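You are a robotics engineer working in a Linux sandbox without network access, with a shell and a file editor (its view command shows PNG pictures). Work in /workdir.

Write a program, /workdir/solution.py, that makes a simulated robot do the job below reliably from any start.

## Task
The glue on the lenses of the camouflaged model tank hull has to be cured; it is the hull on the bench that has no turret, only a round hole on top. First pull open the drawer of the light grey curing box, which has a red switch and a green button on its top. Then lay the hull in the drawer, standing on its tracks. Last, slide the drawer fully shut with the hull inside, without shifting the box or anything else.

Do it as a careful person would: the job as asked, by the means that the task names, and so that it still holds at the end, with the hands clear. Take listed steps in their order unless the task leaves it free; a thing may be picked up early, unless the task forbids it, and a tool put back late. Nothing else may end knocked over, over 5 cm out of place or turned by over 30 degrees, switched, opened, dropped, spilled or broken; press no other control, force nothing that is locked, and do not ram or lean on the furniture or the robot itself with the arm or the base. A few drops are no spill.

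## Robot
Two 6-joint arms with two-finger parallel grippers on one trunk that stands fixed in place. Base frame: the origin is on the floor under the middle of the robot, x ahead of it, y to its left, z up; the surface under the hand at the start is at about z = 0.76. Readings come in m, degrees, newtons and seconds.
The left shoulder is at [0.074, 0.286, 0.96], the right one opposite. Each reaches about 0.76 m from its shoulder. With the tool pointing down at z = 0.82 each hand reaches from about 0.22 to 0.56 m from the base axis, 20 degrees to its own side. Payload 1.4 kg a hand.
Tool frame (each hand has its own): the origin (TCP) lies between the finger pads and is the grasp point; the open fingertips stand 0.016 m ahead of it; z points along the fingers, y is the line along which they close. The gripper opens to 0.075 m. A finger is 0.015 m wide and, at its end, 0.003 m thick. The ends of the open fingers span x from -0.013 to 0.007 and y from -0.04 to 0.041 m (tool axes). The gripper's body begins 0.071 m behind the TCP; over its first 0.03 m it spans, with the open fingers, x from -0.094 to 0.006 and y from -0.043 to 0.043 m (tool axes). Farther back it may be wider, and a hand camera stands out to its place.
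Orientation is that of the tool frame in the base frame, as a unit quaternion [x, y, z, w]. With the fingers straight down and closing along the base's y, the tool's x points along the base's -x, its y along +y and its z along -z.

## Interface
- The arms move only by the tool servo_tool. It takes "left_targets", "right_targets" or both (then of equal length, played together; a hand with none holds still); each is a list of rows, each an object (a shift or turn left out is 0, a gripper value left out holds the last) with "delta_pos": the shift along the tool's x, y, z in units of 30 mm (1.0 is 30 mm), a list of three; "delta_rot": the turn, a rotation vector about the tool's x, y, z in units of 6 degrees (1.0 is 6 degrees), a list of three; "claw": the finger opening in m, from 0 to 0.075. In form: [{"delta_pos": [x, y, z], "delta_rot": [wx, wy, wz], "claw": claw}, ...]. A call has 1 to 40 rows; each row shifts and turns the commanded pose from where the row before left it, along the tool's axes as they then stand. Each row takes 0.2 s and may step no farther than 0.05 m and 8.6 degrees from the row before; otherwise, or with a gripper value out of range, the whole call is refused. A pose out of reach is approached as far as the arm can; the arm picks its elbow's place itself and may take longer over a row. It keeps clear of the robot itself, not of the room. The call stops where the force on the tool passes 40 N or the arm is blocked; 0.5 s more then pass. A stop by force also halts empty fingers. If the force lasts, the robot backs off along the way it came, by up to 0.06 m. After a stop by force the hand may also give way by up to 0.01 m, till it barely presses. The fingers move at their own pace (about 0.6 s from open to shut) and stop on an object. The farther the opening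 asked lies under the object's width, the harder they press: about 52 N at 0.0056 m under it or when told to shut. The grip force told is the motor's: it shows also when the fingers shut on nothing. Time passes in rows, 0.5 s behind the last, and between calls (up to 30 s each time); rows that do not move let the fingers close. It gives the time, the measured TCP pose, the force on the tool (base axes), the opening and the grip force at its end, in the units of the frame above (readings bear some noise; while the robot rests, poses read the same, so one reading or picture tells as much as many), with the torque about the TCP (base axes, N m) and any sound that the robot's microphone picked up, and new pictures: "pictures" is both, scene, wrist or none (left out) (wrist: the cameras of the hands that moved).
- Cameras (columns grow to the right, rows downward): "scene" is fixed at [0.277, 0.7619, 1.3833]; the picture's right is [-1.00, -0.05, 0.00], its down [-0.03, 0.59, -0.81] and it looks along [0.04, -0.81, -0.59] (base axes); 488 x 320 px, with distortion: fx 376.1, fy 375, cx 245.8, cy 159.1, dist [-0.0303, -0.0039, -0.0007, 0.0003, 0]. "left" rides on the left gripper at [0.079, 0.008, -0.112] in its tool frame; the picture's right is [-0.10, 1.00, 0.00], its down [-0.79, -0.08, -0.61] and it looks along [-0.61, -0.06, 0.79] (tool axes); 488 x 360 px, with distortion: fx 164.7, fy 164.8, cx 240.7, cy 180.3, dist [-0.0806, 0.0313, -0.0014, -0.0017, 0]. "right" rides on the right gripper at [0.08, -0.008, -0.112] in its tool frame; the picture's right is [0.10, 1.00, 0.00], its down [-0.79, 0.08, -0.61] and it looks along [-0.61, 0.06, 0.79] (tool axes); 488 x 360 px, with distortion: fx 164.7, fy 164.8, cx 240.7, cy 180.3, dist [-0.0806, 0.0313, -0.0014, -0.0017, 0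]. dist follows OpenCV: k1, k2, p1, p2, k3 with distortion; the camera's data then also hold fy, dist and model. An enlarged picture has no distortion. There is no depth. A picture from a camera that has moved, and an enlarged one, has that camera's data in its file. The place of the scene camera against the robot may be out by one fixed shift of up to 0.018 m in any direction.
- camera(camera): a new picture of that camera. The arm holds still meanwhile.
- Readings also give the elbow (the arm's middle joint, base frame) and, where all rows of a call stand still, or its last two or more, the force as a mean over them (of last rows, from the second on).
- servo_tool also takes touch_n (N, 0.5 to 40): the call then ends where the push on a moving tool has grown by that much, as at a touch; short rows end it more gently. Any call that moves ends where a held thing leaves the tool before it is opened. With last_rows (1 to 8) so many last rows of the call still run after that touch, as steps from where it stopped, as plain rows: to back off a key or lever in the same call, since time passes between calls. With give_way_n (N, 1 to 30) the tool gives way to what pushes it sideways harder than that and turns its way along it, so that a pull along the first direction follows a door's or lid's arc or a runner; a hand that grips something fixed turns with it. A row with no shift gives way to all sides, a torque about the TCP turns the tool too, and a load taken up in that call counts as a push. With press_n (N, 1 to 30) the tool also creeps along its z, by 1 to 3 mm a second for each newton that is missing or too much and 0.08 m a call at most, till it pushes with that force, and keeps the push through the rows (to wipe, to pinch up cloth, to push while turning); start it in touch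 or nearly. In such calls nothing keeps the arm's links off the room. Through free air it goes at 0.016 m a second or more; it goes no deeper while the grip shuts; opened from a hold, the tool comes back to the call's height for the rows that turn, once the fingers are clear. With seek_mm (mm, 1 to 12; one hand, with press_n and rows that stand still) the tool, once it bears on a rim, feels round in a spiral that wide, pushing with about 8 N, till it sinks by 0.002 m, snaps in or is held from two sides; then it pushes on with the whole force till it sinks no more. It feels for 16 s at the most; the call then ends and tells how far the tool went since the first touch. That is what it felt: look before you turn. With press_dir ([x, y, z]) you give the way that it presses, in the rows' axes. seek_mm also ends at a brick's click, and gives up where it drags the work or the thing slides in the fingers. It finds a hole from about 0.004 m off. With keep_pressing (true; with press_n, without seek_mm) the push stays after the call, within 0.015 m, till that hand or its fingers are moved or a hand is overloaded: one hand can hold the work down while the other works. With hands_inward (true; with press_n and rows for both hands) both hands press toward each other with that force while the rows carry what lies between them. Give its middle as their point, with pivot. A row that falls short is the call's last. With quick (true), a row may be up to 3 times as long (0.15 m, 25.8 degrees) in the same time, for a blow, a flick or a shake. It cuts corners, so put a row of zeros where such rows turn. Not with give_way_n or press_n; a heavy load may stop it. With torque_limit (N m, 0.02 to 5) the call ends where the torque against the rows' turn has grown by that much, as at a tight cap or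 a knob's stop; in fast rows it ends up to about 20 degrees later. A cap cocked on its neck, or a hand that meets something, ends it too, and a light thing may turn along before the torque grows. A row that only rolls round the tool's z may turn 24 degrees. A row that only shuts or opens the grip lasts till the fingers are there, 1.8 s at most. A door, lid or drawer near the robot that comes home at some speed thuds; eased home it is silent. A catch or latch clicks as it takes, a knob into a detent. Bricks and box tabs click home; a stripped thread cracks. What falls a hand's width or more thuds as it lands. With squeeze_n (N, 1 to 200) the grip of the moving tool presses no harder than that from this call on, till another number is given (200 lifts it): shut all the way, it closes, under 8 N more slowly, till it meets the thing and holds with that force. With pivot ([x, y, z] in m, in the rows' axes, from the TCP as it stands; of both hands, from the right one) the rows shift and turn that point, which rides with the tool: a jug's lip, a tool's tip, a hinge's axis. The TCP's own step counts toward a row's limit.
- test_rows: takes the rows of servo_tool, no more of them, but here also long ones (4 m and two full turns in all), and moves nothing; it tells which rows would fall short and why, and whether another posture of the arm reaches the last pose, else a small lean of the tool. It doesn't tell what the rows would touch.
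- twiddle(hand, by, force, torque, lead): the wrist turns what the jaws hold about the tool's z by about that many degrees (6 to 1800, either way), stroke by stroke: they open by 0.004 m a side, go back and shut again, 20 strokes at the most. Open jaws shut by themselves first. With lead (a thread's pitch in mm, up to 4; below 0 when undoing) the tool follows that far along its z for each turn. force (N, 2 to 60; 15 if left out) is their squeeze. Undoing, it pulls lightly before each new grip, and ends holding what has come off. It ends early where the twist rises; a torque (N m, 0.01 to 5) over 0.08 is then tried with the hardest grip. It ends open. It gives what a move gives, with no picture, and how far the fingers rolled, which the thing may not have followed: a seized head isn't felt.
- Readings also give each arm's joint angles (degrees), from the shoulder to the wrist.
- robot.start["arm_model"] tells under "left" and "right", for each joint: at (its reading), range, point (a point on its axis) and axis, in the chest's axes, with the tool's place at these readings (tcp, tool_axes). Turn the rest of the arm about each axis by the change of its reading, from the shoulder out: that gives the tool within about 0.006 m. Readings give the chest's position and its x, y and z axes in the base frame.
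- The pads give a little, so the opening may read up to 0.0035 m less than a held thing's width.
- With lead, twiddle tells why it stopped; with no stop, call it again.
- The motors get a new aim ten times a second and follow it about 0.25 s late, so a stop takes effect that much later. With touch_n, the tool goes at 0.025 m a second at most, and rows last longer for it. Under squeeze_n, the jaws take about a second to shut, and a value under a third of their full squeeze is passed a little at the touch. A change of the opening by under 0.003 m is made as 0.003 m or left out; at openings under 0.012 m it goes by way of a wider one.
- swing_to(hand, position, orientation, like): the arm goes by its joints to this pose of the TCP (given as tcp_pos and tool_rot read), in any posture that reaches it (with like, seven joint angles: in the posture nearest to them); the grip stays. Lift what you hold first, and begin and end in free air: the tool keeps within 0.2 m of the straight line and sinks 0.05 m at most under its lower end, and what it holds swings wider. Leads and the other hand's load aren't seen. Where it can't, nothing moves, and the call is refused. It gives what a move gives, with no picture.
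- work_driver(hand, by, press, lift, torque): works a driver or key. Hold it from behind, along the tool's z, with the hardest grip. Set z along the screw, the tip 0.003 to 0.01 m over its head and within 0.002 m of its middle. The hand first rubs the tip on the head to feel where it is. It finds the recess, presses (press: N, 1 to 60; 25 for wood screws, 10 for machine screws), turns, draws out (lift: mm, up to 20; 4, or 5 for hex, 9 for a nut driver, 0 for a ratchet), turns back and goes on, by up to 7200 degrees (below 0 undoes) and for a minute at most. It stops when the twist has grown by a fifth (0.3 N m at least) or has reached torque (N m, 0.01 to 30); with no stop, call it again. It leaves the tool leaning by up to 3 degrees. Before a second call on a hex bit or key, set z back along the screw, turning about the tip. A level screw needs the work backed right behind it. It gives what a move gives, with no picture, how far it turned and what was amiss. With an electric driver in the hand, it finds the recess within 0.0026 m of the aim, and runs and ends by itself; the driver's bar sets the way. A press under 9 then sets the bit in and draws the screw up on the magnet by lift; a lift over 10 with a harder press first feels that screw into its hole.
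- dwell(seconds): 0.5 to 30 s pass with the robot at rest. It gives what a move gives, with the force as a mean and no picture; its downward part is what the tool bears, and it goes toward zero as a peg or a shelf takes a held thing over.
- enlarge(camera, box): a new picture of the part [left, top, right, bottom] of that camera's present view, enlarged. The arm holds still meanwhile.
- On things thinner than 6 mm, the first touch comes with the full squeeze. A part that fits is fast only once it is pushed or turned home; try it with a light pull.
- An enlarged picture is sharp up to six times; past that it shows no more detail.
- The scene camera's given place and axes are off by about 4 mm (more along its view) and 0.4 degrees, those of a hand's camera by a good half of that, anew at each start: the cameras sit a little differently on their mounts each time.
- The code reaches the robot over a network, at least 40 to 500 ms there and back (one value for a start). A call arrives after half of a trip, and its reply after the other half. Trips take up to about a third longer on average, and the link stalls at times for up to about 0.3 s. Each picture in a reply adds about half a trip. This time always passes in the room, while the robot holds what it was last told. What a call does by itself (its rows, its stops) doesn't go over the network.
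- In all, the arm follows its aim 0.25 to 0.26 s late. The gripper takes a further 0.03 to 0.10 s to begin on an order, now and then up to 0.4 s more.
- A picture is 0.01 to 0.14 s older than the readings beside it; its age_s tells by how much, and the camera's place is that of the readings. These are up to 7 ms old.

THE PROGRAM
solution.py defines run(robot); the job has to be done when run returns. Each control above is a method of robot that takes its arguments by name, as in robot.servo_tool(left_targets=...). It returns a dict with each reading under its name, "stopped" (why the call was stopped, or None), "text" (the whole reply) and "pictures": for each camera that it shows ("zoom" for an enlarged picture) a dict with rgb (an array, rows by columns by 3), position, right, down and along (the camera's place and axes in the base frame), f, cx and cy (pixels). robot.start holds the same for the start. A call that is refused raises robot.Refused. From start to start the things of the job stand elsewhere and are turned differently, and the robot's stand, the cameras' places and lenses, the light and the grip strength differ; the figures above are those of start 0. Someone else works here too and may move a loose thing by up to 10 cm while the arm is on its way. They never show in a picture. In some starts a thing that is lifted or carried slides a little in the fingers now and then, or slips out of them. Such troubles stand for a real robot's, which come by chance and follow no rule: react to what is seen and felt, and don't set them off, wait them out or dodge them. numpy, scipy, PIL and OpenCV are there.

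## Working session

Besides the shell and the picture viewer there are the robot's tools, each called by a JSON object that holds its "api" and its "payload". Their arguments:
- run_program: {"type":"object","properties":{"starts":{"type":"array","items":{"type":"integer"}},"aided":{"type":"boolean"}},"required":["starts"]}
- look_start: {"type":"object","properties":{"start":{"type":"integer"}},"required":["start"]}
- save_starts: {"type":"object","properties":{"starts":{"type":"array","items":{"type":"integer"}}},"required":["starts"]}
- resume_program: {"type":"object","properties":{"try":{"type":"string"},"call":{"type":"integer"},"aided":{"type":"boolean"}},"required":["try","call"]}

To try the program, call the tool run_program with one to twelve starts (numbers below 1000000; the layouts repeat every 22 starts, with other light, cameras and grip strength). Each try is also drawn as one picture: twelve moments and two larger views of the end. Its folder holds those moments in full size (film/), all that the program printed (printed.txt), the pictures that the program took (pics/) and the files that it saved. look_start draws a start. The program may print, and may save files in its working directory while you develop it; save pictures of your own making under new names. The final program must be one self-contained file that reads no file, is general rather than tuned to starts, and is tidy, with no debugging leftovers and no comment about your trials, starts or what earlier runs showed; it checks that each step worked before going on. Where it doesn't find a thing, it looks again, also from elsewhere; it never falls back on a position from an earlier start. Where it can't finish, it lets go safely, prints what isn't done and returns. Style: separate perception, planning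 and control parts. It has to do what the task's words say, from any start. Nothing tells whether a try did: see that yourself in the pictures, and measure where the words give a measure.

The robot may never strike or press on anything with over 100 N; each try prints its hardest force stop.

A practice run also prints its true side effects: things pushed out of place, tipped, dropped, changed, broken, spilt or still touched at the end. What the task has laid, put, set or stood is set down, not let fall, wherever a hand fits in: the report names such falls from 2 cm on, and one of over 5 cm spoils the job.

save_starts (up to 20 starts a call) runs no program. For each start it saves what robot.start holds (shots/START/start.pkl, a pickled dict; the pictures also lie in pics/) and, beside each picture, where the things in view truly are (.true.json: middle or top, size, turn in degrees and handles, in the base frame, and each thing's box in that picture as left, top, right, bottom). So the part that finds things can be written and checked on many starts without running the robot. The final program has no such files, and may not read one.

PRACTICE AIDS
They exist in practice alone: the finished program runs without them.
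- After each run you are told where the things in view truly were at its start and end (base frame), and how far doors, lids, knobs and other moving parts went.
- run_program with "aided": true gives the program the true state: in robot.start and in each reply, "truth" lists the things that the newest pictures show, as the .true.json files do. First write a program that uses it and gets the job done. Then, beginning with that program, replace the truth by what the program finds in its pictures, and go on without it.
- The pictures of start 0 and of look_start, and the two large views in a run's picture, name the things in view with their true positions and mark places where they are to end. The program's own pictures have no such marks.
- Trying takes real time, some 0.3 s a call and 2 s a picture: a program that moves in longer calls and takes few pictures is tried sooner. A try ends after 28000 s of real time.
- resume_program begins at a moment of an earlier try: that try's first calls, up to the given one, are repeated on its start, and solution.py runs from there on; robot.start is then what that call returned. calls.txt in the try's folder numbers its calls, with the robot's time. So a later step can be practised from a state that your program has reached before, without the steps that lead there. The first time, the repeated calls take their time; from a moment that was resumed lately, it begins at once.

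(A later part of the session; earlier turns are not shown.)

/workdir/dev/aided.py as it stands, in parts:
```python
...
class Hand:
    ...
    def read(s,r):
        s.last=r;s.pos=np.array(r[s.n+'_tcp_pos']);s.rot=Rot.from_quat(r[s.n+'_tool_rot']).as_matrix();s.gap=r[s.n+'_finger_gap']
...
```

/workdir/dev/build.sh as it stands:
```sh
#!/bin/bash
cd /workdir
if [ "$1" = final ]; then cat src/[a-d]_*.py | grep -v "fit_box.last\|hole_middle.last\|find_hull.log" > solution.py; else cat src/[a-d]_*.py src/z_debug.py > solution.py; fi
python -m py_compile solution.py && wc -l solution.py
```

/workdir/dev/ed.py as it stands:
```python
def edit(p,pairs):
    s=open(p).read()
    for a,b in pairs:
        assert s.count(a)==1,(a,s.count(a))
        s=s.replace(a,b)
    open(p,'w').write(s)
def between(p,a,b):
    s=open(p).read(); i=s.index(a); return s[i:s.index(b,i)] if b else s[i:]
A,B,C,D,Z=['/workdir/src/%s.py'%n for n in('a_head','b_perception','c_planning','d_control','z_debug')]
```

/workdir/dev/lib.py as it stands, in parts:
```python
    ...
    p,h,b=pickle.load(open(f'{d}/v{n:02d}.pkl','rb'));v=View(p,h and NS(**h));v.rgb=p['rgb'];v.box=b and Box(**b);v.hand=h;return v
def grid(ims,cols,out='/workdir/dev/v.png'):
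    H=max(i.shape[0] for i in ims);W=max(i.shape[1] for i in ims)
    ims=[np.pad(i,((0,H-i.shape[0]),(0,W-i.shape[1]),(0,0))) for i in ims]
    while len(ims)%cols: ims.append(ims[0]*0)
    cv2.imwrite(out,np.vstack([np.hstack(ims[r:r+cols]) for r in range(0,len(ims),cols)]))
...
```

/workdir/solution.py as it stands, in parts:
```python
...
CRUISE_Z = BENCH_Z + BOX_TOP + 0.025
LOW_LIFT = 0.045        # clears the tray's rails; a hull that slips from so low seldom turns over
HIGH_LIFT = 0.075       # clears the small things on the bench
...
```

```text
truly, parts that move: curing box drawer slides from 0 (shut) to 150 (open) mm: 0 at the start, 0 to 142.3 on the way, 0 at the end; black tweezers leaf turns from 0 (shut) to 2 (open) degrees: -0 at the start, -0 to -0 on the way, -0 at the end; outlet box switch turns from 8 (shut) to -8 (open) degrees: -8 at the start, -8 to -8 on the way, -8 at the end; curing box power switch turns from 8 (shut) to -8 (open) degrees: 8 at the start, 8 to 8 on the way, 8 at the end; curing box start button slides from 0 (shut) to 4 (open) mm: -0 at the start, -0 to -0 on the way, -0 at the end; fume fan switch turns from 8 (shut) to -8 (open) degrees: 8 at the start, 8 to 8 on the way, 8 at the end
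Done: the hull stands in the shut drawer.

start 2006: the program ran to its end; ended at 192 s after 121 calls; force stops 0; side effects: none; picture: runs/029_start2006/film.png
truly, at the start (base frame, m): curing box drawer middle [0.649, -0.28, 0.782], slid to 0.0 (shut 0.0, open 0.15); model tank hull middle [0.405, 0.294, 0.771], turned 174.0 degrees; black tweezers leaf middle [0.372, 0.02, 0.764], turned to -0.0 degrees (shut 0.0, open 2.0); black tweezers middle [0.377, 0.028, 0.764], turned 82.0 degrees; taped glue stand middle [0.477, 0.111, 0.779], turned -97.0 degrees; holographic foil sheet middle [0.495, 0.009, 0.76], its own corners [[0.432, 0.035, 0.76], [0.449, -0.042, 0.765], [0.558, -0.018, 0.76], [0.541, 0.06, 0.76]], 100% lying open; small parts tin middle [0.53, 0.084, 0.769], turned -90.0 degrees; used foil sheet middle [0.51, -0.062, 0.76], its own corners [[0.459, -0.043, 0.76], [0.473, -0.101, 0.76], [0.56, -0.081, 0.76], [0.547, -0.022, 0.76]], 100% lying open; foil snippet middle [0.565, 0.138, 0.76], its own corners [[0.555, 0.142, 0.76], [0.557, 0.13, 0.76], [0.575, 0.134, 0.76], [0.573, 0.146, 0.76]], 100% lying open; foil snippet middle [0.566, 0.158, 0.76], its own corners [[0.558, 0.167, 0.76], [0.556, 0.151, 0.76], [0.574, 0.149, 0.76], [0.576, 0.165, 0.76]], 100% lying open; foil offcut middle [0.608, 0.151, 0.76], its own corners [[0.58, 0.191, 0.76], [0.589, 0.107, 0.76], [0.633, 0.111, 0.76], [0.635, 0.197, 0.76]], 100% lying open; curing box cord middle [0.517, -0.474, 0.775]; curing box power switch middle [0.645, -0.215, 0.866], turned to 8.0 degrees (shut 8.0, open -8.0); curing box start button middle [0.645, -0.34, 0.867], slid to -0.0 (shut 0.0, open 0.004); outlet box switch middle [0.4, -0.645, 0.801], turned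 to -8.0 degrees (shut 8.0, open -8.0)
truly, at the end (base frame, m): curing box drawer middle [0.649, -0.28, 0.782], slid to 0.0 (shut 0.0, open 0.15); model tank hull middle [0.673, -0.283, 0.783], turned 0.0 degrees; curing box cord middle [0.517, -0.474, 0.775]; nearly empty bag of model parts middle [0.475, 0.504, 0.765]; curing box start button middle [0.645, -0.34, 0.867], slid to -0.0 (shut 0.0, open 0.004); taped glue stand middle [0.477, 0.111, 0.779], turned -97.0 degrees; outlet box switch middle [0.4, -0.645, 0.801], turned to -8.0 degrees (shut 8.0, open -8.0); curing box power switch middle [0.645, -0.215, 0.866], turned to 8.0 degrees (shut 8.0, open -8.0); show case hood middle [0.47, 0.62, 0.794], turned -93.0 degrees; model road wheel middle [0.366, -0.068, 0.762], turned 50.0 degrees; model road wheel middle [0.38, -0.066, 0.762], turned 22.0 degrees; foil snippet middle [0.566, 0.158, 0.76], its own corners [[0.558, 0.167, 0.76], [0.556, 0.151, 0.76], [0.574, 0.149, 0.76], [0.576, 0.165, 0.76]], 100% lying open; curing box plug middle [0.485, -0.645, 0.812], turned 180.0 degrees; show case middle [0.47, 0.62, 0.766], turned -93.0 degrees; fume fan cord middle [0.615, -0.507, 0.779]; dusting brush middle [0.612, 0.495, 0.765], turned -86.0 degrees
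truly, parts that move: curing box drawer slides from 0 (shut) to 150 (open) mm: 0 at the start, 0 to 142 on the way, 0 at the end; black tweezers leaf turns from 0 (shut) to 2 (open) degrees: -0 at the start, -0 to -0 on the way, -0 at the end; curing box power switch turns from 8 (shut) to -8 (open) degrees: 8 at the start, 8 to 8 on the way, 8 at the end; curing box start button slides from 0 (shut) to 4 (open) mm: -0 at the start, -0 to -0 on the way, -0 at the end; outlet box switch turns from 8 (shut) to -8 (open) degrees: -8 at the start, -8 to -8 on the way, -8 at the end; fume fan switch turns from 8 (shut) to -8 (open) degrees: 8 at the start, 8 to 8 on the way, 8 at the end; fan rotor turns from 0 (shut) to 360 (open) degrees: 0 at the start, 0 to 0 on the way, 0 at the end; top bench pedestal drawer slides from 0 (shut) to 455 (open) mm: 0 at the start, 0 to 0 on the way, 0 at the end
Done: the hull stands in the shut drawer.

start 2007: the program ran to its end; ended at 209 s after 125 calls; force stops 0; side effects: none; picture: runs/029_start2007/film.png
truly, at the start (base frame, m): curing box drawer middle [0.549, -0.23, 0.782], slid to 0.0 (shut 0.0, open 0.15); model tank hull middle [0.29, 0.328, 0.772], turned -157.0 degrees; black tweezers middle [0.277, 0.078, 0.764], turned 82.0 degrees; black tweezers leaf middle [0.272, 0.07, 0.764], turned to -0.0 degrees (shut 0.0, open 2.0); holographic foil sheet middle [0.395, 0.059, 0.76], its own corners [[0.332, 0.085, 0.76], [0.349, 0.008, 0.765], [0.458, 0.032, 0.76], [0.441, 0.11, 0.76]], 100% lying open; taped glue stand middle [0.377, 0.161, 0.779], turned -97.0 degrees; small parts tin middle [0.43, 0.134, 0.769], turned -90.0 degrees; model road wheel middle [0.28, -0.016, 0.762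], turned 22.0 degrees; model road wheel middle [0.266, -0.018, 0.762], turned 50.0 degrees; used foil sheet middle [0.41, -0.012, 0.76], its own corners [[0.359, 0.007, 0.76], [0.373, -0.051, 0.76], [0.46, -0.031, 0.76], [0.447, 0.028, 0.76]], 100% lying open; foil snippet middle [0.466, 0.208, 0.76], its own corners [[0.458, 0.217, 0.76], [0.456, 0.201, 0.76], [0.474, 0.199, 0.76], [0.476, 0.215, 0.76]], 100% lying open; foil offcut middle [0.508, 0.201, 0.76], its own corners [[0.48, 0.241, 0.76], [0.489, 0.157, 0.76], [0.533, 0.161, 0.76], [0.535, 0.247, 0.76]], 100% lying open; curing box start button middle [0.545, -0.29, 0.867], slid to -0.0 (shut 0.0, open 0.004); curing box power switch middle [0.545, -0.165, 0.866], turned to 8.0 degrees (shut 8.0, open -8.0); curing box cord middle [0.417, -0.424, 0.775]; magnifying glass middle [0.61, 0.175, 0.769], turned -78.0 degrees
truly, at the end (base frame, m): curing box drawer middle [0.549, -0.23, 0.782], slid to 0.0 (shut 0.0, open 0.15); model tank hull middle [0.569, -0.232, 0.783], turned -180.0 degrees; curing box cord middle [0.417, -0.424, 0.775]; curing box start button middle [0.545, -0.29, 0.867], slid to -0.0 (shut 0.0, open 0.004); fume fan cord middle [0.515, -0.457, 0.779]; taped glue stand middle [0.377, 0.161, 0.779], turned -97.0 degrees; curing box power switch middle [0.545, -0.165, 0.866], turned to 8.0 degrees (shut 8.0, open -8.0); foil snippet middle [0.466, 0.208, 0.76], its own corners [[0.458, 0.217, 0.76], [0.456, 0.201, 0.76], [0.474, 0.199, 0.76], [0.476, 0.215, 0.76]], 100% lying open; curing box plug middle [0.385, -0.595, 0.812], turned 180.0 degrees; nearly empty bag of model parts middle [0.375, 0.554, 0.765]; outlet box switch middle [0.3, -0.595, 0.801], turned to -8.0 degrees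 (shut 8.0, open -8.0); foil offcut middle [0.508, 0.201, 0.76], its own corners [[0.48, 0.241, 0.76], [0.489, 0.157, 0.76], [0.533, 0.161, 0.76], [0.535, 0.247, 0.76]], 100% lying open; curing box middle [0.6, -0.23, 0.812], turned -90.0 degrees; model road wheel middle [0.446, 0.142, 0.766], turned 87.0 degrees; small parts tin middle [0.43, 0.134, 0.769], turned -90.0 degrees; fume fan plug middle [0.49, -0.595, 0.812], turned 180.0 degrees
truly, parts that move: curing box drawer slides from 0 (shut) to 150 (open) mm: 0 at the start, 0 to 142.3 on the way, 0 at the end; black tweezers leaf turns from 0 (shut) to 2 (open) degrees: -0 at the start, -0 to -0 on the way, -0 at the end; curing box start button slides from 0 (shut) to 4 (open) mm: -0 at the start, -0 to -0 on the way, -0 at the end; curing box power switch turns from 8 (shut) to -8 (open) degrees: 8 at the start, 8 to 8 on the way, 8 at the end; fume fan switch turns from 8 (shut) to -8 (open) degrees: 8 at the start, 8 to 8 on the way, 8 at the end; fan rotor turns from 0 (shut) to 360 (open) degrees: 0 at the start, 0 to 0 on the way, 0 at the end; outlet box switch turns from 8 (shut) to -8 (open) degrees: -8 at the start, -8 to -8 on the way, -8 at the end
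Done: the hull stands in the shut drawer.

start 2008: the program ran to its end; ended at 171 s after 120 calls; force stops 0; side effects: none; picture: runs/029_start2008/film.png
truly, at the start (base frame, m): curing box drawer middle [0.599, -0.23, 0.782], slid to 0.0 (shut 0.0, open 0.15); model tank hull middle [0.554, 0.311, 0.771], turned -10.0 degrees; black tweezers leaf middle [0.322, 0.07, 0.764], turned to -0.0 degrees (shut 0.0, open 2.0); black tweezers middle [0.327, 0.078, 0.764], turned 82.0 degrees; holographic foil sheet middle [0.445, 0.059, 0.76], its own corners [[0.382, 0.085, 0.76], [0.399, 0.008, 0.765], [0.508, 0.032, 0.76], [0.491, 0.11, 0.76]], 100% lying open; outlet box switch middle [0.35, -0.595, 0.801], turned to -8.0 degrees (shut 8.0, open -8.0); taped glue stand middle [0.427, 0.161, 0.779], turned -97.0 degrees; used foil sheet middle [0.46, -0.012, 0.76], its own corners [[0.409, 0.007, 0.76], [0.423, -0.051, 0.76], [0.51, -0.031, 0.76], [0.497, 0.028, 0.76]], 100% lying open; small parts tin middle [0.48, 0.134, 0.769], turned -90.0 degrees; curing box plug middle [0.435, -0.595, 0.812], turned 180.0 degrees; foil snippet middle [0.515, 0.188, 0.76], its own corners [[0.505, 0.192, 0.76], [0.507, 0.18, 0.76], [0.525, 0.184, 0.76], [0.523, 0.196, 0.76]], 100% lying open; curing box cord middle [0.467, -0.424, 0.775]; foil snippet middle [0.516, 0.208, 0.76], its own corners [[0.508, 0.217, 0.76], [0.506, 0.201, 0.76], [0.524, 0.199, 0.76], [0.526, 0.215, 0.76]], 100% lying open; foil offcut middle [0.558, 0.201, 0.76], its own corners [[0.53, 0.241, 0.76], [0.539, 0.157, 0.76], [0.583, 0.161, 0.76], [0.585, 0.247, 0.76]], 100% lying open; fume fan plug middle [0.54, -0.595, 0.812], turned 180.0 degrees; curing box power switch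 middle [0.595, -0.165, 0.866], turned to 8.0 degrees (shut 8.0, open -8.0)
truly, at the end (base frame, m): curing box drawer middle [0.599, -0.23, 0.782], slid to 0.0 (shut 0.0, open 0.15); model tank hull middle [0.624, -0.233, 0.783], turned -180.0 degrees; curing box cord middle [0.467, -0.424, 0.775]; curing box start button middle [0.595, -0.29, 0.867], slid to -0.0 (shut 0.0, open 0.004); taped glue stand middle [0.427, 0.161, 0.779], turned -97.0 degrees; outlet box switch middle [0.35, -0.595, 0.801], turned to -8.0 degrees (shut 8.0, open -8.0); model stowage box middle [0.505, 0.23, 0.761], turned 20.0 degrees; curing box plug middle [0.435, -0.595, 0.812], turned 180.0 degrees; nearly empty bag of model parts middle [0.425, 0.554, 0.765]; fume fan cord middle [0.565, -0.457, 0.779]; foil snippet middle [0.516, 0.208, 0.76], its own corners [[0.508, 0.217, 0.76], [0.506, 0.201, 0.76], [0.524, 0.199, 0.76], [0.526, 0.215, 0.76]], 100% lying open; foil snippet middle [0.515, 0.188, 0.76], its own corners [[0.505, 0.192, 0.76], [0.507, 0.18, 0.76], [0.525, 0.184, 0.76], [0.523, 0.196, 0.76]], 100% lying open; curing box power switch middle [0.595, -0.165, 0.866], turned to 8.0 degrees (shut 8.0, open -8.0); small parts tin middle [0.48, 0.134, 0.769], turned -90.0 degrees; model road wheel middle [0.496, 0.142, 0.766], turned 87.0 degrees; foil offcut middle [0.558, 0.201, 0.76], its own corners [[0.53, 0.241, 0.76], [0.539, 0.157, 0.76], [0.583, 0.161, 0.76], [0.585, 0.247, 0.76]], 100% lying open
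truly, parts that move: curing box drawer slides from 0 (shut) to 150 (open) mm: 0 at the start, 0 to 146.9 on the way, 0 at the end; black tweezers leaf turns from 0 (shut) to 2 (open) degrees: -0 at the start, -0 to -0 on the way, -0 at the end; outlet box switch turns from 8 (shut) to -8 (open) degrees: -8 at the start, -8 to -8 on the way, -8 at the end; curing box power switch turns from 8 (shut) to -8 (open) degrees: 8 at the start, 8 to 8 on the way, 8 at the end; curing box start button slides from 0 (shut) to 4 (open) mm: -0 at the start, -0 to -0 on the way, -0 at the end; fume fan switch turns from 8 (shut) to -8 (open) degrees: 8 at the start, 8 to 8 on the way, 8 at the end; fan rotor turns from 0 (shut) to 360 (open) degrees: 0 at the start, 0 to 0 on the way, 0 at the end
Done: the hull stands in the shut drawer.

start 2009: the program ran to its end; ended at 206 s after 156 calls; force stops 0; side effects: none; picture: runs/029_start2009/film.png
truly, at the start (base frame, m): curing box drawer middle [0.649, -0.23, 0.782], slid to 0.0 (shut 0.0, open 0.15); model tank hull middle [0.502, 0.272, 0.771], turned 15.0 degrees; black tweezers leaf middle [0.372, 0.07, 0.764], turned to -0.0 degrees (shut 0.0, open 2.0); black tweezers middle [0.377, 0.078, 0.764], turned 82.0 degrees; outlet box switch middle [0.4, -0.595, 0.801], turned to -8.0 degrees (shut 8.0, open -8.0); holographic foil sheet middle [0.495, 0.059, 0.76], its own corners [[0.432, 0.085, 0.76], [0.449, 0.008, 0.765], [0.558, 0.032, 0.76], [0.541, 0.11, 0.76]], 100% lying open; taped glue stand middle [0.477, 0.161, 0.779], turned -97.0 degrees; curing box plug middle [0.485, -0.595, 0.812], turned 180.0 degrees; used foil sheet middle [0.51, -0.012, 0.76], its own corners [[0.459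, 0.007, 0.76], [0.473, -0.051, 0.76], [0.56, -0.031, 0.76], [0.547, 0.028, 0.76]], 100% lying open; small parts tin middle [0.53, 0.134, 0.769], turned -90.0 degrees; curing box cord middle [0.517, -0.424, 0.775]; foil snippet middle [0.565, 0.188, 0.76], its own corners [[0.555, 0.192, 0.76], [0.557, 0.18, 0.76], [0.575, 0.184, 0.76], [0.573, 0.196, 0.76]], 100% lying open; foil snippet middle [0.566, 0.208, 0.76], its own corners [[0.558, 0.217, 0.76], [0.556, 0.201, 0.76], [0.574, 0.199, 0.76], [0.576, 0.215, 0.76]], 100% lying open; fume fan plug middle [0.59, -0.595, 0.812], turned 180.0 degrees; foil offcut middle [0.608, 0.201, 0.76], its own corners [[0.58, 0.241, 0.76], [0.589, 0.157, 0.76], [0.633, 0.161, 0.76], [0.635, 0.247, 0.76]], 100% lying open; curing box power switch middle [0.645, -0.165, 0.866], turned to 8.0 degrees (shut 8.0, open -8.0)
truly, at the end (base frame, m): curing box drawer middle [0.649, -0.23, 0.782], slid to 0.0 (shut 0.0, open 0.15); model tank hull middle [0.671, -0.232, 0.783], turned 0.0 degrees; curing box cord middle [0.517, -0.424, 0.775]; outlet box switch middle [0.4, -0.595, 0.801], turned to -8.0 degrees (shut 8.0, open -8.0); taped glue stand middle [0.477, 0.161, 0.779], turned -97.0 degrees; curing box plug middle [0.485, -0.595, 0.812], turned 180.0 degrees; nearly empty bag of model parts middle [0.475, 0.554, 0.765]; curing box start button middle [0.645, -0.29, 0.867], slid to -0.0 (shut 0.0, open 0.004); foil snippet middle [0.566, 0.208, 0.76], its own corners [[0.558, 0.217, 0.76], [0.556, 0.201, 0.76], [0.574, 0.199, 0.76], [0.576, 0.215, 0.76]], 100% lying open; black tweezers leaf middle [0.372, 0.07, 0.764], turned to -0.0 degrees (shut 0.0, open 2.0); black tweezers middle [0.377, 0.078, 0.764], turned 82.0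 degrees; fume fan cord middle [0.615, -0.457, 0.779]; foil snippet middle [0.565, 0.188, 0.76], its own corners [[0.555, 0.192, 0.76], [0.557, 0.18, 0.76], [0.575, 0.184, 0.76], [0.573, 0.196, 0.76]], 100% lying open; small parts tin middle [0.53, 0.134, 0.769], turned -90.0 degrees; curing box power switch middle [0.645, -0.165, 0.866], turned to 8.0 degrees (shut 8.0, open -8.0); foil offcut middle [0.608, 0.201, 0.76], its own corners [[0.58, 0.241, 0.76], [0.589, 0.157, 0.76], [0.633, 0.161, 0.76], [0.635, 0.247, 0.76]], 100% lying open
truly, parts that move: curing box drawer slides from 0 (shut) to 150 (open) mm: 0 at the start, 0 to 143.6 on the way, 0 at the end; black tweezers leaf turns from 0 (shut) to 2 (open) degrees: -0 at the start, -0 to -0 on the way, -0 at the end; outlet box switch turns from 8 (shut) to -8 (open) degrees: -8 at the start, -8 to -8 on the way, -8 at the end; curing box power switch turns from 8 (shut) to -8 (open) degrees: 8 at the start, 8 to 8 on the way, 8 at the end; curing box start button slides from 0 (shut) to 4 (open) mm: -0 at the start, -0 to -0 on the way, -0 at the end; fume fan switch turns from 8 (shut) to -8 (open) degrees: 8 at the start, 8 to 8 on the way, 8 at the end; fan rotor turns from 0 (shut) to 360 (open) degrees: 0 at the start, 0 to 0 on the way, 0 at the end; top bench pedestal drawer slides from 0 (shut) to 455 (open) mm: 0 at the start, 0 to 0 on the way, 0 at the end
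Moving the hull: the right hand stopped: stopped in row 1 (right hand): the held thing left the tool; the commanded pose is now the measured one.
Done: the hull stands in the shut drawer.

start 2010: the program ran to its end; ended at 181 s after 126 calls; force stops 0; side effects: none; picture: runs/029_start2010/film.png
truly, at the start (base frame, m): curing box drawer middle [0.599, -0.23, 0.782], slid to 0.0 (shut 0.0, open 0.15); model tank hull middle [0.558, 0.315, 0.771], turned -3.0 degrees; black tweezers middle [0.327, 0.078, 0.764], turned 82.0 degrees; black tweezers leaf middle [0.322, 0.07, 0.764], turned to -0.0 degrees (shut 0.0, open 2.0); model road wheel middle [0.33, -0.016, 0.762], turned 22.0 degrees; model road wheel middle [0.316, -0.018, 0.762], turned 50.0 degrees; holographic foil sheet middle [0.445, 0.059, 0.76], its own corners [[0.382, 0.085, 0.76], [0.399, 0.008, 0.765], [0.508, 0.032, 0.76], [0.491, 0.11, 0.76]], 100% lying open; taped glue stand middle [0.427, 0.161, 0.779], turned -97.0 degrees; used foil sheet middle [0.46, -0.012, 0.76], its own corners [[0.409, 0.007, 0.76], [0.423, -0.051, 0.76], [0.51, -0.031, 0.76], [0.497, 0.028, 0.76]], 100% lying open; small parts tin middle [0.48, 0.134, 0.769], turned -90.0 degrees; foil snippet middle [0.515, 0.188, 0.76], its own corners [[0.505, 0.192, 0.76], [0.507, 0.18, 0.76], [0.525, 0.184, 0.76], [0.523, 0.196, 0.76]], 100% lying open; foil snippet middle [0.516, 0.208, 0.76], its own corners [[0.508, 0.217, 0.76], [0.506, 0.201, 0.76], [0.524, 0.199, 0.76], [0.526, 0.215, 0.76]], 100% lying open; curing box start button middle [0.595, -0.29, 0.867], slid to -0.0 (shut 0.0, open 0.004); curing box power switch middle [0.595, -0.165, 0.866], turned to 8.0 degrees (shut 8.0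, open -8.0); curing box cord middle [0.467, -0.424, 0.775]; foil offcut middle [0.558, 0.201, 0.76], its own corners [[0.53, 0.241, 0.76], [0.539, 0.157, 0.76], [0.583, 0.161, 0.76], [0.585, 0.247, 0.76]], 100% lying open
truly, at the end (base frame, m): curing box drawer middle [0.599, -0.23, 0.782], slid to 0.0 (shut 0.0, open 0.15); model tank hull middle [0.62, -0.229, 0.783], turned -180.0 degrees; curing box cord middle [0.467, -0.424, 0.775]; curing box start button middle [0.595, -0.29, 0.867], slid to -0.0 (shut 0.0, open 0.004); taped glue stand middle [0.427, 0.161, 0.779], turned -97.0 degrees; model stowage box middle [0.505, 0.23, 0.761], turned 20.0 degrees; outlet box switch middle [0.35, -0.595, 0.801], turned to -8.0 degrees (shut 8.0, open -8.0); curing box plug middle [0.435, -0.595, 0.812], turned 180.0 degrees; nearly empty bag of model parts middle [0.425, 0.554, 0.765]; fume fan cord middle [0.565, -0.457, 0.779]; foil snippet middle [0.516, 0.208, 0.76], its own corners [[0.508, 0.217, 0.76], [0.506, 0.201, 0.76], [0.524, 0.199, 0.76], [0.526, 0.215, 0.76]], 100% lying open; foil snippet middle [0.515, 0.188, 0.76], its own corners [[0.505, 0.192, 0.76], [0.507, 0.18, 0.76], [0.525, 0.184, 0.76], [0.523, 0.196, 0.76]], 100% lying open; curing box power switch middle [0.595, -0.165, 0.866], turned to 8.0 degrees (shut 8.0, open -8.0); small parts tin middle [0.48, 0.134, 0.769], turned -90.0 degrees; foil offcut middle [0.558, 0.201, 0.76], its own corners [[0.53, 0.241, 0.76], [0.539, 0.157, 0.76], [0.583, 0.161, 0.76], [0.585, 0.247, 0.76]], 100% lying open; black tweezers leaf middle [0.322, 0.07, 0.764], turned to -0.0 degrees (shut 0.0, open 2.0)
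truly, parts that move: curing box drawer slides from 0 (shut) to 150 (open) mm: 0 at the start, 0 to 142.4 on the way, 0 at the end; black tweezers leaf turns from 0 (shut) to 2 (open) degrees: -0 at the start, -0 to -0 on the way, -0 at the end; curing box start button slides from 0 (shut) to 4 (open) mm: -0 at the start, -0 to -0 on the way, -0 at the end; curing box power switch turns from 8 (shut) to -8 (open) degrees: 8 at the start, 8 to 8 on the way, 8 at the end; fume fan switch turns from 8 (shut) to -8 (open) degrees: 8 at the start, 8 to 8 on the way, 8 at the end; fan rotor turns from 0 (shut) to 360 (open) degrees: 0 at the start, 0 to 0 on the way, 0 at the end; outlet box switch turns from 8 (shut) to -8 (open) degrees: -8 at the start, -8 to -8 on the way, -8 at the end
Done: the hull stands in the shut drawer.
```

```bash
cd /workdir && ls runs/029_start2004/pics | grep png | tr '\n' ' '; echo; ls runs/029_start2009/pics | grep png | tr '\n' ' '; echo; cat runs/029_start2004/printed.txt; grep -n -i "left the tool\|thud" runs/029_start2004/calls.txt runs/029_start2009/calls.txt | cut -c1-220; head -3 runs/029_start2004/calls.txt | cut -c1-200
```

```text
000_left.png 000_right.png 000_scene.png 001_scene.png 004_right.png 010_right.png 027_right.png 028_scene.png 032_left.png 034_left.png 037_left.png 039_left.png 047_left.png 055_left.png 065_right.png 070_left.png 079_left.png 084_right.png 088_left.png 094_left.png 102_left.png 106_left.png 126_right.png 128_right.png 136_right.png 147_right.png 150_right.png 155_right.png 163_right.png 187_right.png 190_right.png 
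000_left.png 000_right.png 000_scene.png 001_scene.png 005_right.png 011_right.png 029_right.png 030_scene.png 034_left.png 036_left.png 039_left.png 041_left.png 048_left.png 055_left.png 062_left.png 066_left.png 084_right.png 086_right.png 096_right.png 104_right.png 108_right.png 116_right.png 118_right.png 127_right.png 138_right.png 142_right.png 146_right.png 157_right.png 181_right.png 183_right.png 
Moving the hull: the left hand stopped: stopped in row 4 (left hand): the held thing left the tool; the commanded pose is now the measured one.
Moving the hull: the hull is not where it was seen.
Done: the hull stands in the shut drawer.
1 0.1 s camera
2 2.7 s servo_tool
3 4.7 s servo_tool
```

View /workdir/runs/029_start2004/film.png

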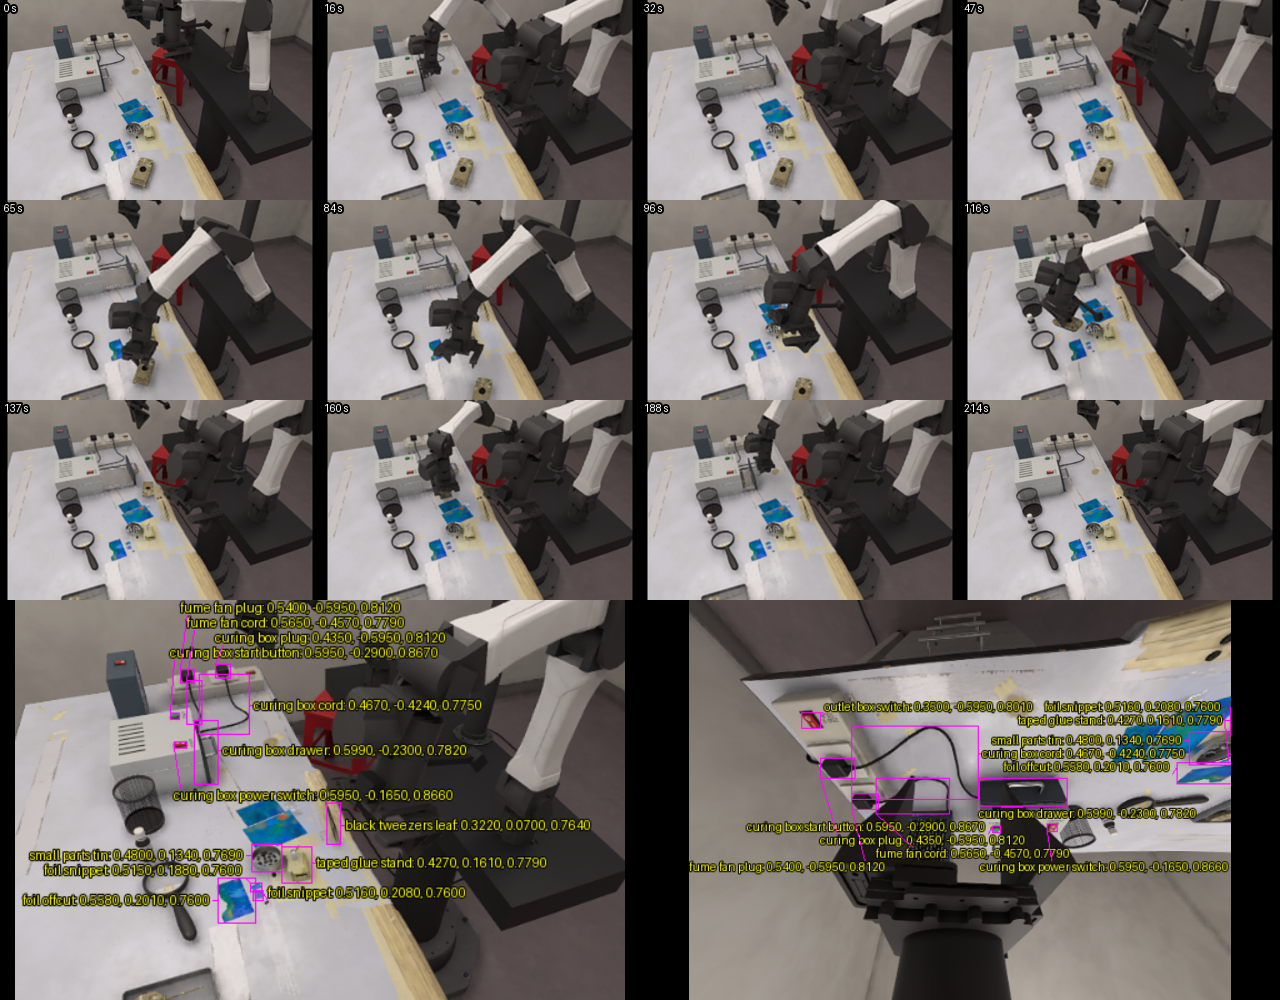

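```bash
cd /workdir && python - <<'EOF'
import sys; sys.path.insert(0,'dev')
from ed import *
edit(C,[("# clears the tray's rails; a hull that slips from so low seldom turns over","# clears the tray's rails, and keeps the fall short should the hull slip")])
s=open(C).read().rstrip('\n')+'\n\n\n'; open(C,'w').write(s)
import cv2, numpy as np
ims=[cv2.imread(f'runs/{p}.png') for p in ('029_start2004/pics/163_right','029_start2009/pics/116_right','029_start2009/pics/157_right')]
cv2.imwrite('dev/v.png',np.hstack(ims))
EOF
cp solution.py /tmp/prev.py; dev/build.sh final; diff /tmp/prev.py solution.py; awk 'length>100{print FNR}' solution.py; cp solution.py bak/solution_final.py; md5sum solution.py
```

```text
1348 solution.py
525c525
< LOW_LIFT = 0.045        # clears the tray's rails; a hull that slips from so low seldom turns over
---
> LOW_LIFT = 0.045        # clears the tray's rails, and keeps the fall short should the hull slip
830a831
> 
4ff0c02bbeef228ca65c6c7aeb30021e  solution.py
```

View /workdir/dev/v.png

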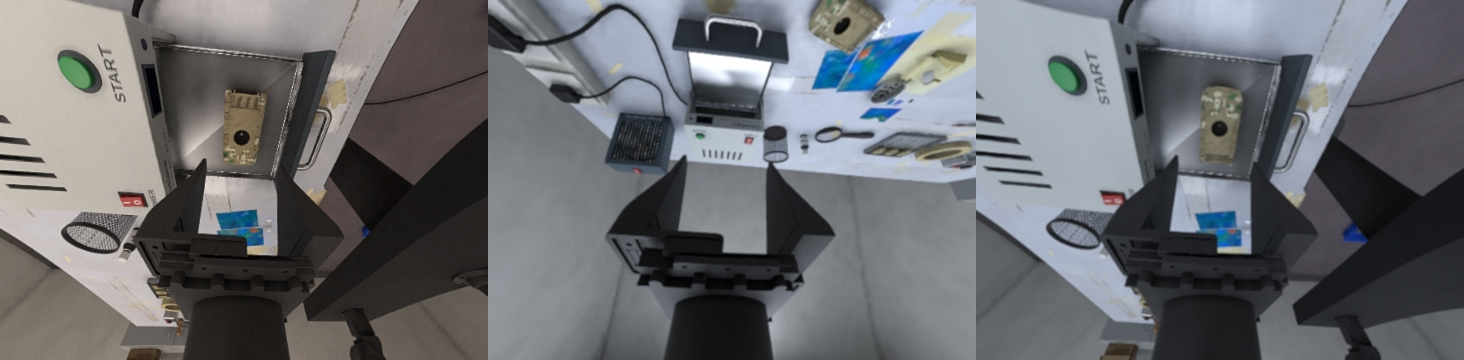

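{"api": "run_program", "payload": {"starts": [2011,2012,2013,2014,2015,2016,2017,2018,2019,2020,2021]}}

```text
start 2011: the program ran to its end; ended at 160 s after 116 calls; force stops 0; side effects: none; picture: runs/030_start2011/film.png
truly, at the start (base frame, m): curing box drawer middle [0.549, -0.23, 0.782], slid to 0.0 (shut 0.0, open 0.15); model tank hull middle [0.345, 0.304, 0.771], turned 101.0 degrees; black tweezers middle [0.277, 0.078, 0.764], turned 82.0 degrees; black tweezers leaf middle [0.272, 0.07, 0.764], turned to -0.0 degrees (shut 0.0, open 2.0); model road wheel middle [0.28, -0.016, 0.762], turned 22.0 degrees; model road wheel middle [0.266, -0.018, 0.762], turned 50.0 degrees; holographic foil sheet middle [0.395, 0.059, 0.76], its own corners [[0.332, 0.085, 0.76], [0.349, 0.008, 0.765], [0.458, 0.032, 0.76], [0.441, 0.11, 0.76]], 100% lying open; taped glue stand middle [0.377, 0.161, 0.779], turned -97.0 degrees; used foil sheet middle [0.41, -0.012, 0.76], its own corners [[0.359, 0.007, 0.76], [0.373, -0.051, 0.76], [0.46, -0.031, 0.76], [0.447, 0.028, 0.76]], 100% lying open; small parts tin middle [0.43, 0.134, 0.769], turned -90.0 degrees; curing box start button middle [0.545, -0.29, 0.867], slid to -0.0 (shut 0.0, open 0.004); curing box power switch middle [0.545, -0.165, 0.866], turned to 8.0 degrees (shut 8.0, open -8.0); curing box cord middle [0.417, -0.424, 0.775]; foil snippet middle [0.465, 0.188, 0.76], its own corners [[0.455, 0.192, 0.76], [0.457, 0.18, 0.76], [0.475, 0.184, 0.76], [0.473, 0.196, 0.76]], 100% lying open; foil snippet middle [0.466, 0.208, 0.76], its own corners [[0.458, 0.217, 0.76], [0.456, 0.201, 0.76], [0.474, 0.199, 0.76], [0.476, 0.215, 0.76]], 100% lying open; curing box middle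 [0.6, -0.23, 0.812], turned -90.0 degrees
truly, at the end (base frame, m): curing box drawer middle [0.549, -0.23, 0.782], slid to 0.0 (shut 0.0, open 0.15); model tank hull middle [0.574, -0.232, 0.783], turned -1.0 degrees; curing box cord middle [0.417, -0.424, 0.775]; curing box start button middle [0.545, -0.29, 0.867], slid to -0.0 (shut 0.0, open 0.004); glue needle middle [0.379, 0.159, 0.795], turned -90.0 degrees; taped glue stand middle [0.377, 0.161, 0.779], turned -97.0 degrees; fume fan cord middle [0.515, -0.457, 0.779]; foil snippet middle [0.466, 0.208, 0.76], its own corners [[0.458, 0.217, 0.76], [0.456, 0.201, 0.76], [0.474, 0.199, 0.76], [0.476, 0.215, 0.76]], 100% lying open; curing box plug middle [0.385, -0.595, 0.812], turned 180.0 degrees; curing box power switch middle [0.545, -0.165, 0.866], turned to 8.0 degrees (shut 8.0, open -8.0); foil snippet middle [0.465, 0.188, 0.76], its own corners [[0.455, 0.192, 0.76], [0.457, 0.18, 0.76], [0.475, 0.184, 0.76], [0.473, 0.196, 0.76]], 100% lying open; nearly empty bag of model parts middle [0.375, 0.554, 0.765]; outlet box switch middle [0.3, -0.595, 0.801], turned to -8.0 degrees (shut 8.0, open -8.0); foil offcut middle [0.508, 0.201, 0.76], its own corners [[0.48, 0.241, 0.76], [0.489, 0.157, 0.76], [0.533, 0.161, 0.76], [0.535, 0.247, 0.76]], 100% lying open; model road wheel middle [0.446, 0.142, 0.766], turned 87.0 degrees; small parts tin middle [0.43, 0.134, 0.769], turned -90.0 degrees
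truly, parts that move: curing box drawer slides from 0 (shut) to 150 (open) mm: 0 at the start, 0 to 143.5 on the way, 0 at the end; black tweezers leaf turns from 0 (shut) to 2 (open) degrees: -0 at the start, -0 to -0 on the way, -0 at the end; curing box start button slides from 0 (shut) to 4 (open) mm: -0 at the start, -0 to -0 on the way, -0 at the end; curing box power switch turns from 8 (shut) to -8 (open) degrees: 8 at the start, 8 to 8 on the way, 8 at the end; fume fan switch turns from 8 (shut) to -8 (open) degrees: 8 at the start, 8 to 8 on the way, 8 at the end; fan rotor turns from 0 (shut) to 360 (open) degrees: 0 at the start, 0 to 0 on the way, 0 at the end; outlet box switch turns from 8 (shut) to -8 (open) degrees: -8 at the start, -8 to -8 on the way, -8 at the end
Done: the hull stands in the shut drawer.

start 2012: the program ran to its end; ended at 209 s after 122 calls; force stops 0; side effects: none; picture: runs/030_start2012/film.png
truly, at the start (base frame, m): curing box drawer middle [0.549, -0.23, 0.782], slid to 0.0 (shut 0.0, open 0.15); model tank hull middle [0.492, 0.35, 0.771], turned -176.0 degrees; black tweezers middle [0.277, 0.078, 0.764], turned 82.0 degrees; black tweezers leaf middle [0.272, 0.07, 0.764], turned to -0.0 degrees (shut 0.0, open 2.0); taped glue stand middle [0.377, 0.161, 0.779], turned -97.0 degrees; holographic foil sheet middle [0.395, 0.059, 0.76], its own corners [[0.332, 0.085, 0.76], [0.349, 0.008, 0.765], [0.458, 0.032, 0.76], [0.441, 0.11, 0.76]], 100% lying open; small parts tin middle [0.43, 0.134, 0.769], turned -90.0 degrees; model road wheel middle [0.28, -0.016, 0.762], turned 22.0 degrees; model road wheel middle [0.266, -0.018, 0.762], turned 50.0 degrees; used foil sheet middle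 [0.41, -0.012, 0.76], its own corners [[0.359, 0.007, 0.76], [0.373, -0.051, 0.76], [0.46, -0.031, 0.76], [0.447, 0.028, 0.76]], 100% lying open; foil snippet middle [0.465, 0.188, 0.76], its own corners [[0.455, 0.192, 0.76], [0.457, 0.18, 0.76], [0.475, 0.184, 0.76], [0.473, 0.196, 0.76]], 100% lying open; foil snippet middle [0.466, 0.208, 0.76], its own corners [[0.458, 0.217, 0.76], [0.456, 0.201, 0.76], [0.474, 0.199, 0.76], [0.476, 0.215, 0.76]], 100% lying open; curing box start button middle [0.545, -0.29, 0.867], slid to -0.0 (shut 0.0, open 0.004); curing box power switch middle [0.545, -0.165, 0.866], turned to 8.0 degrees (shut 8.0, open -8.0); foil offcut middle [0.508, 0.201, 0.76], its own corners [[0.48, 0.241, 0.76], [0.489, 0.157, 0.76], [0.533, 0.161, 0.76], [0.535, 0.247, 0.76]], 100% lying open; curing box cord middle [0.417, -0.424, 0.775]
truly, at the end (base frame, m): curing box drawer middle [0.549, -0.23, 0.782], slid to 0.0 (shut 0.0, open 0.15); model tank hull middle [0.568, -0.235, 0.783], turned 0.0 degrees; curing box cord middle [0.417, -0.424, 0.775]; taped glue stand middle [0.377, 0.161, 0.779], turned -97.0 degrees; fume fan cord middle [0.515, -0.457, 0.779]; foil snippet middle [0.466, 0.208, 0.76], its own corners [[0.458, 0.217, 0.76], [0.456, 0.201, 0.76], [0.474, 0.199, 0.76], [0.476, 0.215, 0.76]], 100% lying open; curing box plug middle [0.385, -0.595, 0.812], turned 180.0 degrees; curing box power switch middle [0.545, -0.165, 0.866], turned to 8.0 degrees (shut 8.0, open -8.0); foil snippet middle [0.465, 0.188, 0.76], its own corners [[0.455, 0.192, 0.76], [0.457, 0.18, 0.76], [0.475, 0.184, 0.76], [0.473, 0.196, 0.76]], 100% lying open; nearly empty bag of model parts middle [0.375, 0.554, 0.765]; outlet box switch middle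 [0.3, -0.595, 0.801], turned to -8.0 degrees (shut 8.0, open -8.0); foil offcut middle [0.508, 0.201, 0.76], its own corners [[0.48, 0.241, 0.76], [0.489, 0.157, 0.76], [0.533, 0.161, 0.76], [0.535, 0.247, 0.76]], 100% lying open; small parts tin middle [0.43, 0.134, 0.769], turned -90.0 degrees; curing box middle [0.6, -0.23, 0.812], turned -90.0 degrees; fume fan plug middle [0.49, -0.595, 0.812], turned 180.0 degrees; fume fan switch middle [0.65, -0.48, 0.936], turned to 8.0 degrees (shut 8.0, open -8.0)
truly, parts that move: curing box drawer slides from 0 (shut) to 150 (open) mm: 0 at the start, 0 to 141.5 on the way, 0 at the end; black tweezers leaf turns from 0 (shut) to 2 (open) degrees: -0 at the start, -0 to -0 on the way, -0 at the end; curing box start button slides from 0 (shut) to 4 (open) mm: -0 at the start, -0 to -0 on the way, -0 at the end; curing box power switch turns from 8 (shut) to -8 (open) degrees: 8 at the start, 8 to 8 on the way, 8 at the end; fume fan switch turns from 8 (shut) to -8 (open) degrees: 8 at the start, 8 to 8 on the way, 8 at the end; outlet box switch turns from 8 (shut) to -8 (open) degrees: -8 at the start, -8 to -8 on the way, -8 at the end
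Done: the hull stands in the shut drawer.

start 2013: the program ran to its end; ended at 187 s after 119 calls; force stops 0; side effects: none; picture: runs/030_start2013/film.png
truly, at the start (base frame, m): curing box drawer middle [0.649, -0.23, 0.782], slid to 0.0 (shut 0.0, open 0.15); model tank hull middle [0.545, 0.338, 0.771], turned 21.0 degrees; outlet box switch middle [0.4, -0.595, 0.801], turned to -8.0 degrees (shut 8.0, open -8.0); black tweezers leaf middle [0.372, 0.07, 0.764], turned to -0.0 degrees (shut 0.0, open 2.0); black tweezers middle [0.377, 0.078, 0.764], turned 82.0 degrees; model road wheel middle [0.366, -0.018, 0.762], turned 50.0 degrees; clear backing film middle [0.438, 0.004, 0.76], its own corners [[0.421, 0.026, 0.76], [0.434, -0.023, 0.76], [0.455, -0.017, 0.76], [0.442, 0.031, 0.76]], 100% lying open; curing box plug middle [0.485, -0.595, 0.812], turned 180.0 degrees; taped glue stand middle [0.477, 0.161, 0.779], turned -97.0 degrees; holographic foil sheet middle [0.495, 0.059, 0.76], its own corners [[0.432, 0.085, 0.76], [0.449, 0.008, 0.765], [0.558, 0.032, 0.76], [0.541, 0.11, 0.76]], 100% lying open; used foil sheet middle [0.51, -0.012, 0.76], its own corners [[0.459, 0.007, 0.76], [0.473, -0.051, 0.76], [0.56, -0.031, 0.76], [0.547, 0.028, 0.76]], 100% lying open; small parts tin middle [0.53, 0.134, 0.769], turned -90.0 degrees; curing box cord middle [0.517, -0.424, 0.775]; foil snippet middle [0.565, 0.188, 0.76], its own corners [[0.555, 0.192, 0.76], [0.557, 0.18, 0.76], [0.575, 0.184, 0.76], [0.573, 0.196, 0.76]], 100% lying open; fume fan plug middle [0.59, -0.595, 0.812], turned 180.0 degrees; foil snippet middle [0.566, 0.208, 0.76], its own corners [[0.558, 0.217, 0.76], [0.556, 0.201, 0.76], [0.574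, 0.199, 0.76], [0.576, 0.215, 0.76]], 100% lying open
truly, at the end (base frame, m): curing box drawer middle [0.649, -0.23, 0.782], slid to 0.0 (shut 0.0, open 0.15); model tank hull middle [0.673, -0.236, 0.783], turned 0.0 degrees; curing box cord middle [0.517, -0.424, 0.775]; outlet box switch middle [0.4, -0.595, 0.801], turned to -8.0 degrees (shut 8.0, open -8.0); taped glue stand middle [0.477, 0.161, 0.779], turned -97.0 degrees; curing box plug middle [0.485, -0.595, 0.812], turned 180.0 degrees; curing box start button middle [0.645, -0.29, 0.867], slid to -0.0 (shut 0.0, open 0.004); nearly empty bag of model parts middle [0.475, 0.554, 0.765]; foil snippet middle [0.566, 0.208, 0.76], its own corners [[0.558, 0.217, 0.76], [0.556, 0.201, 0.76], [0.574, 0.199, 0.76], [0.576, 0.215, 0.76]], 100% lying open; black tweezers leaf middle [0.372, 0.07, 0.764], turned to -0.0 degrees (shut 0.0, open 2.0); fume fan cord middle [0.615, -0.457, 0.779]; black tweezers middle [0.377, 0.078, 0.764], turned 82.0 degrees; foil snippet middle [0.565, 0.188, 0.76], its own corners [[0.555, 0.192, 0.76], [0.557, 0.18, 0.76], [0.575, 0.184, 0.76], [0.573, 0.196, 0.76]], 100% lying open; small parts tin middle [0.53, 0.134, 0.769], turned -90.0 degrees; curing box power switch middle [0.645, -0.165, 0.866], turned to 8.0 degrees (shut 8.0, open -8.0); foil offcut middle [0.608, 0.201, 0.76], its own corners [[0.58, 0.241, 0.76], [0.589, 0.157, 0.76], [0.633, 0.161, 0.76], [0.635, 0.247, 0.76]], 100% lying open
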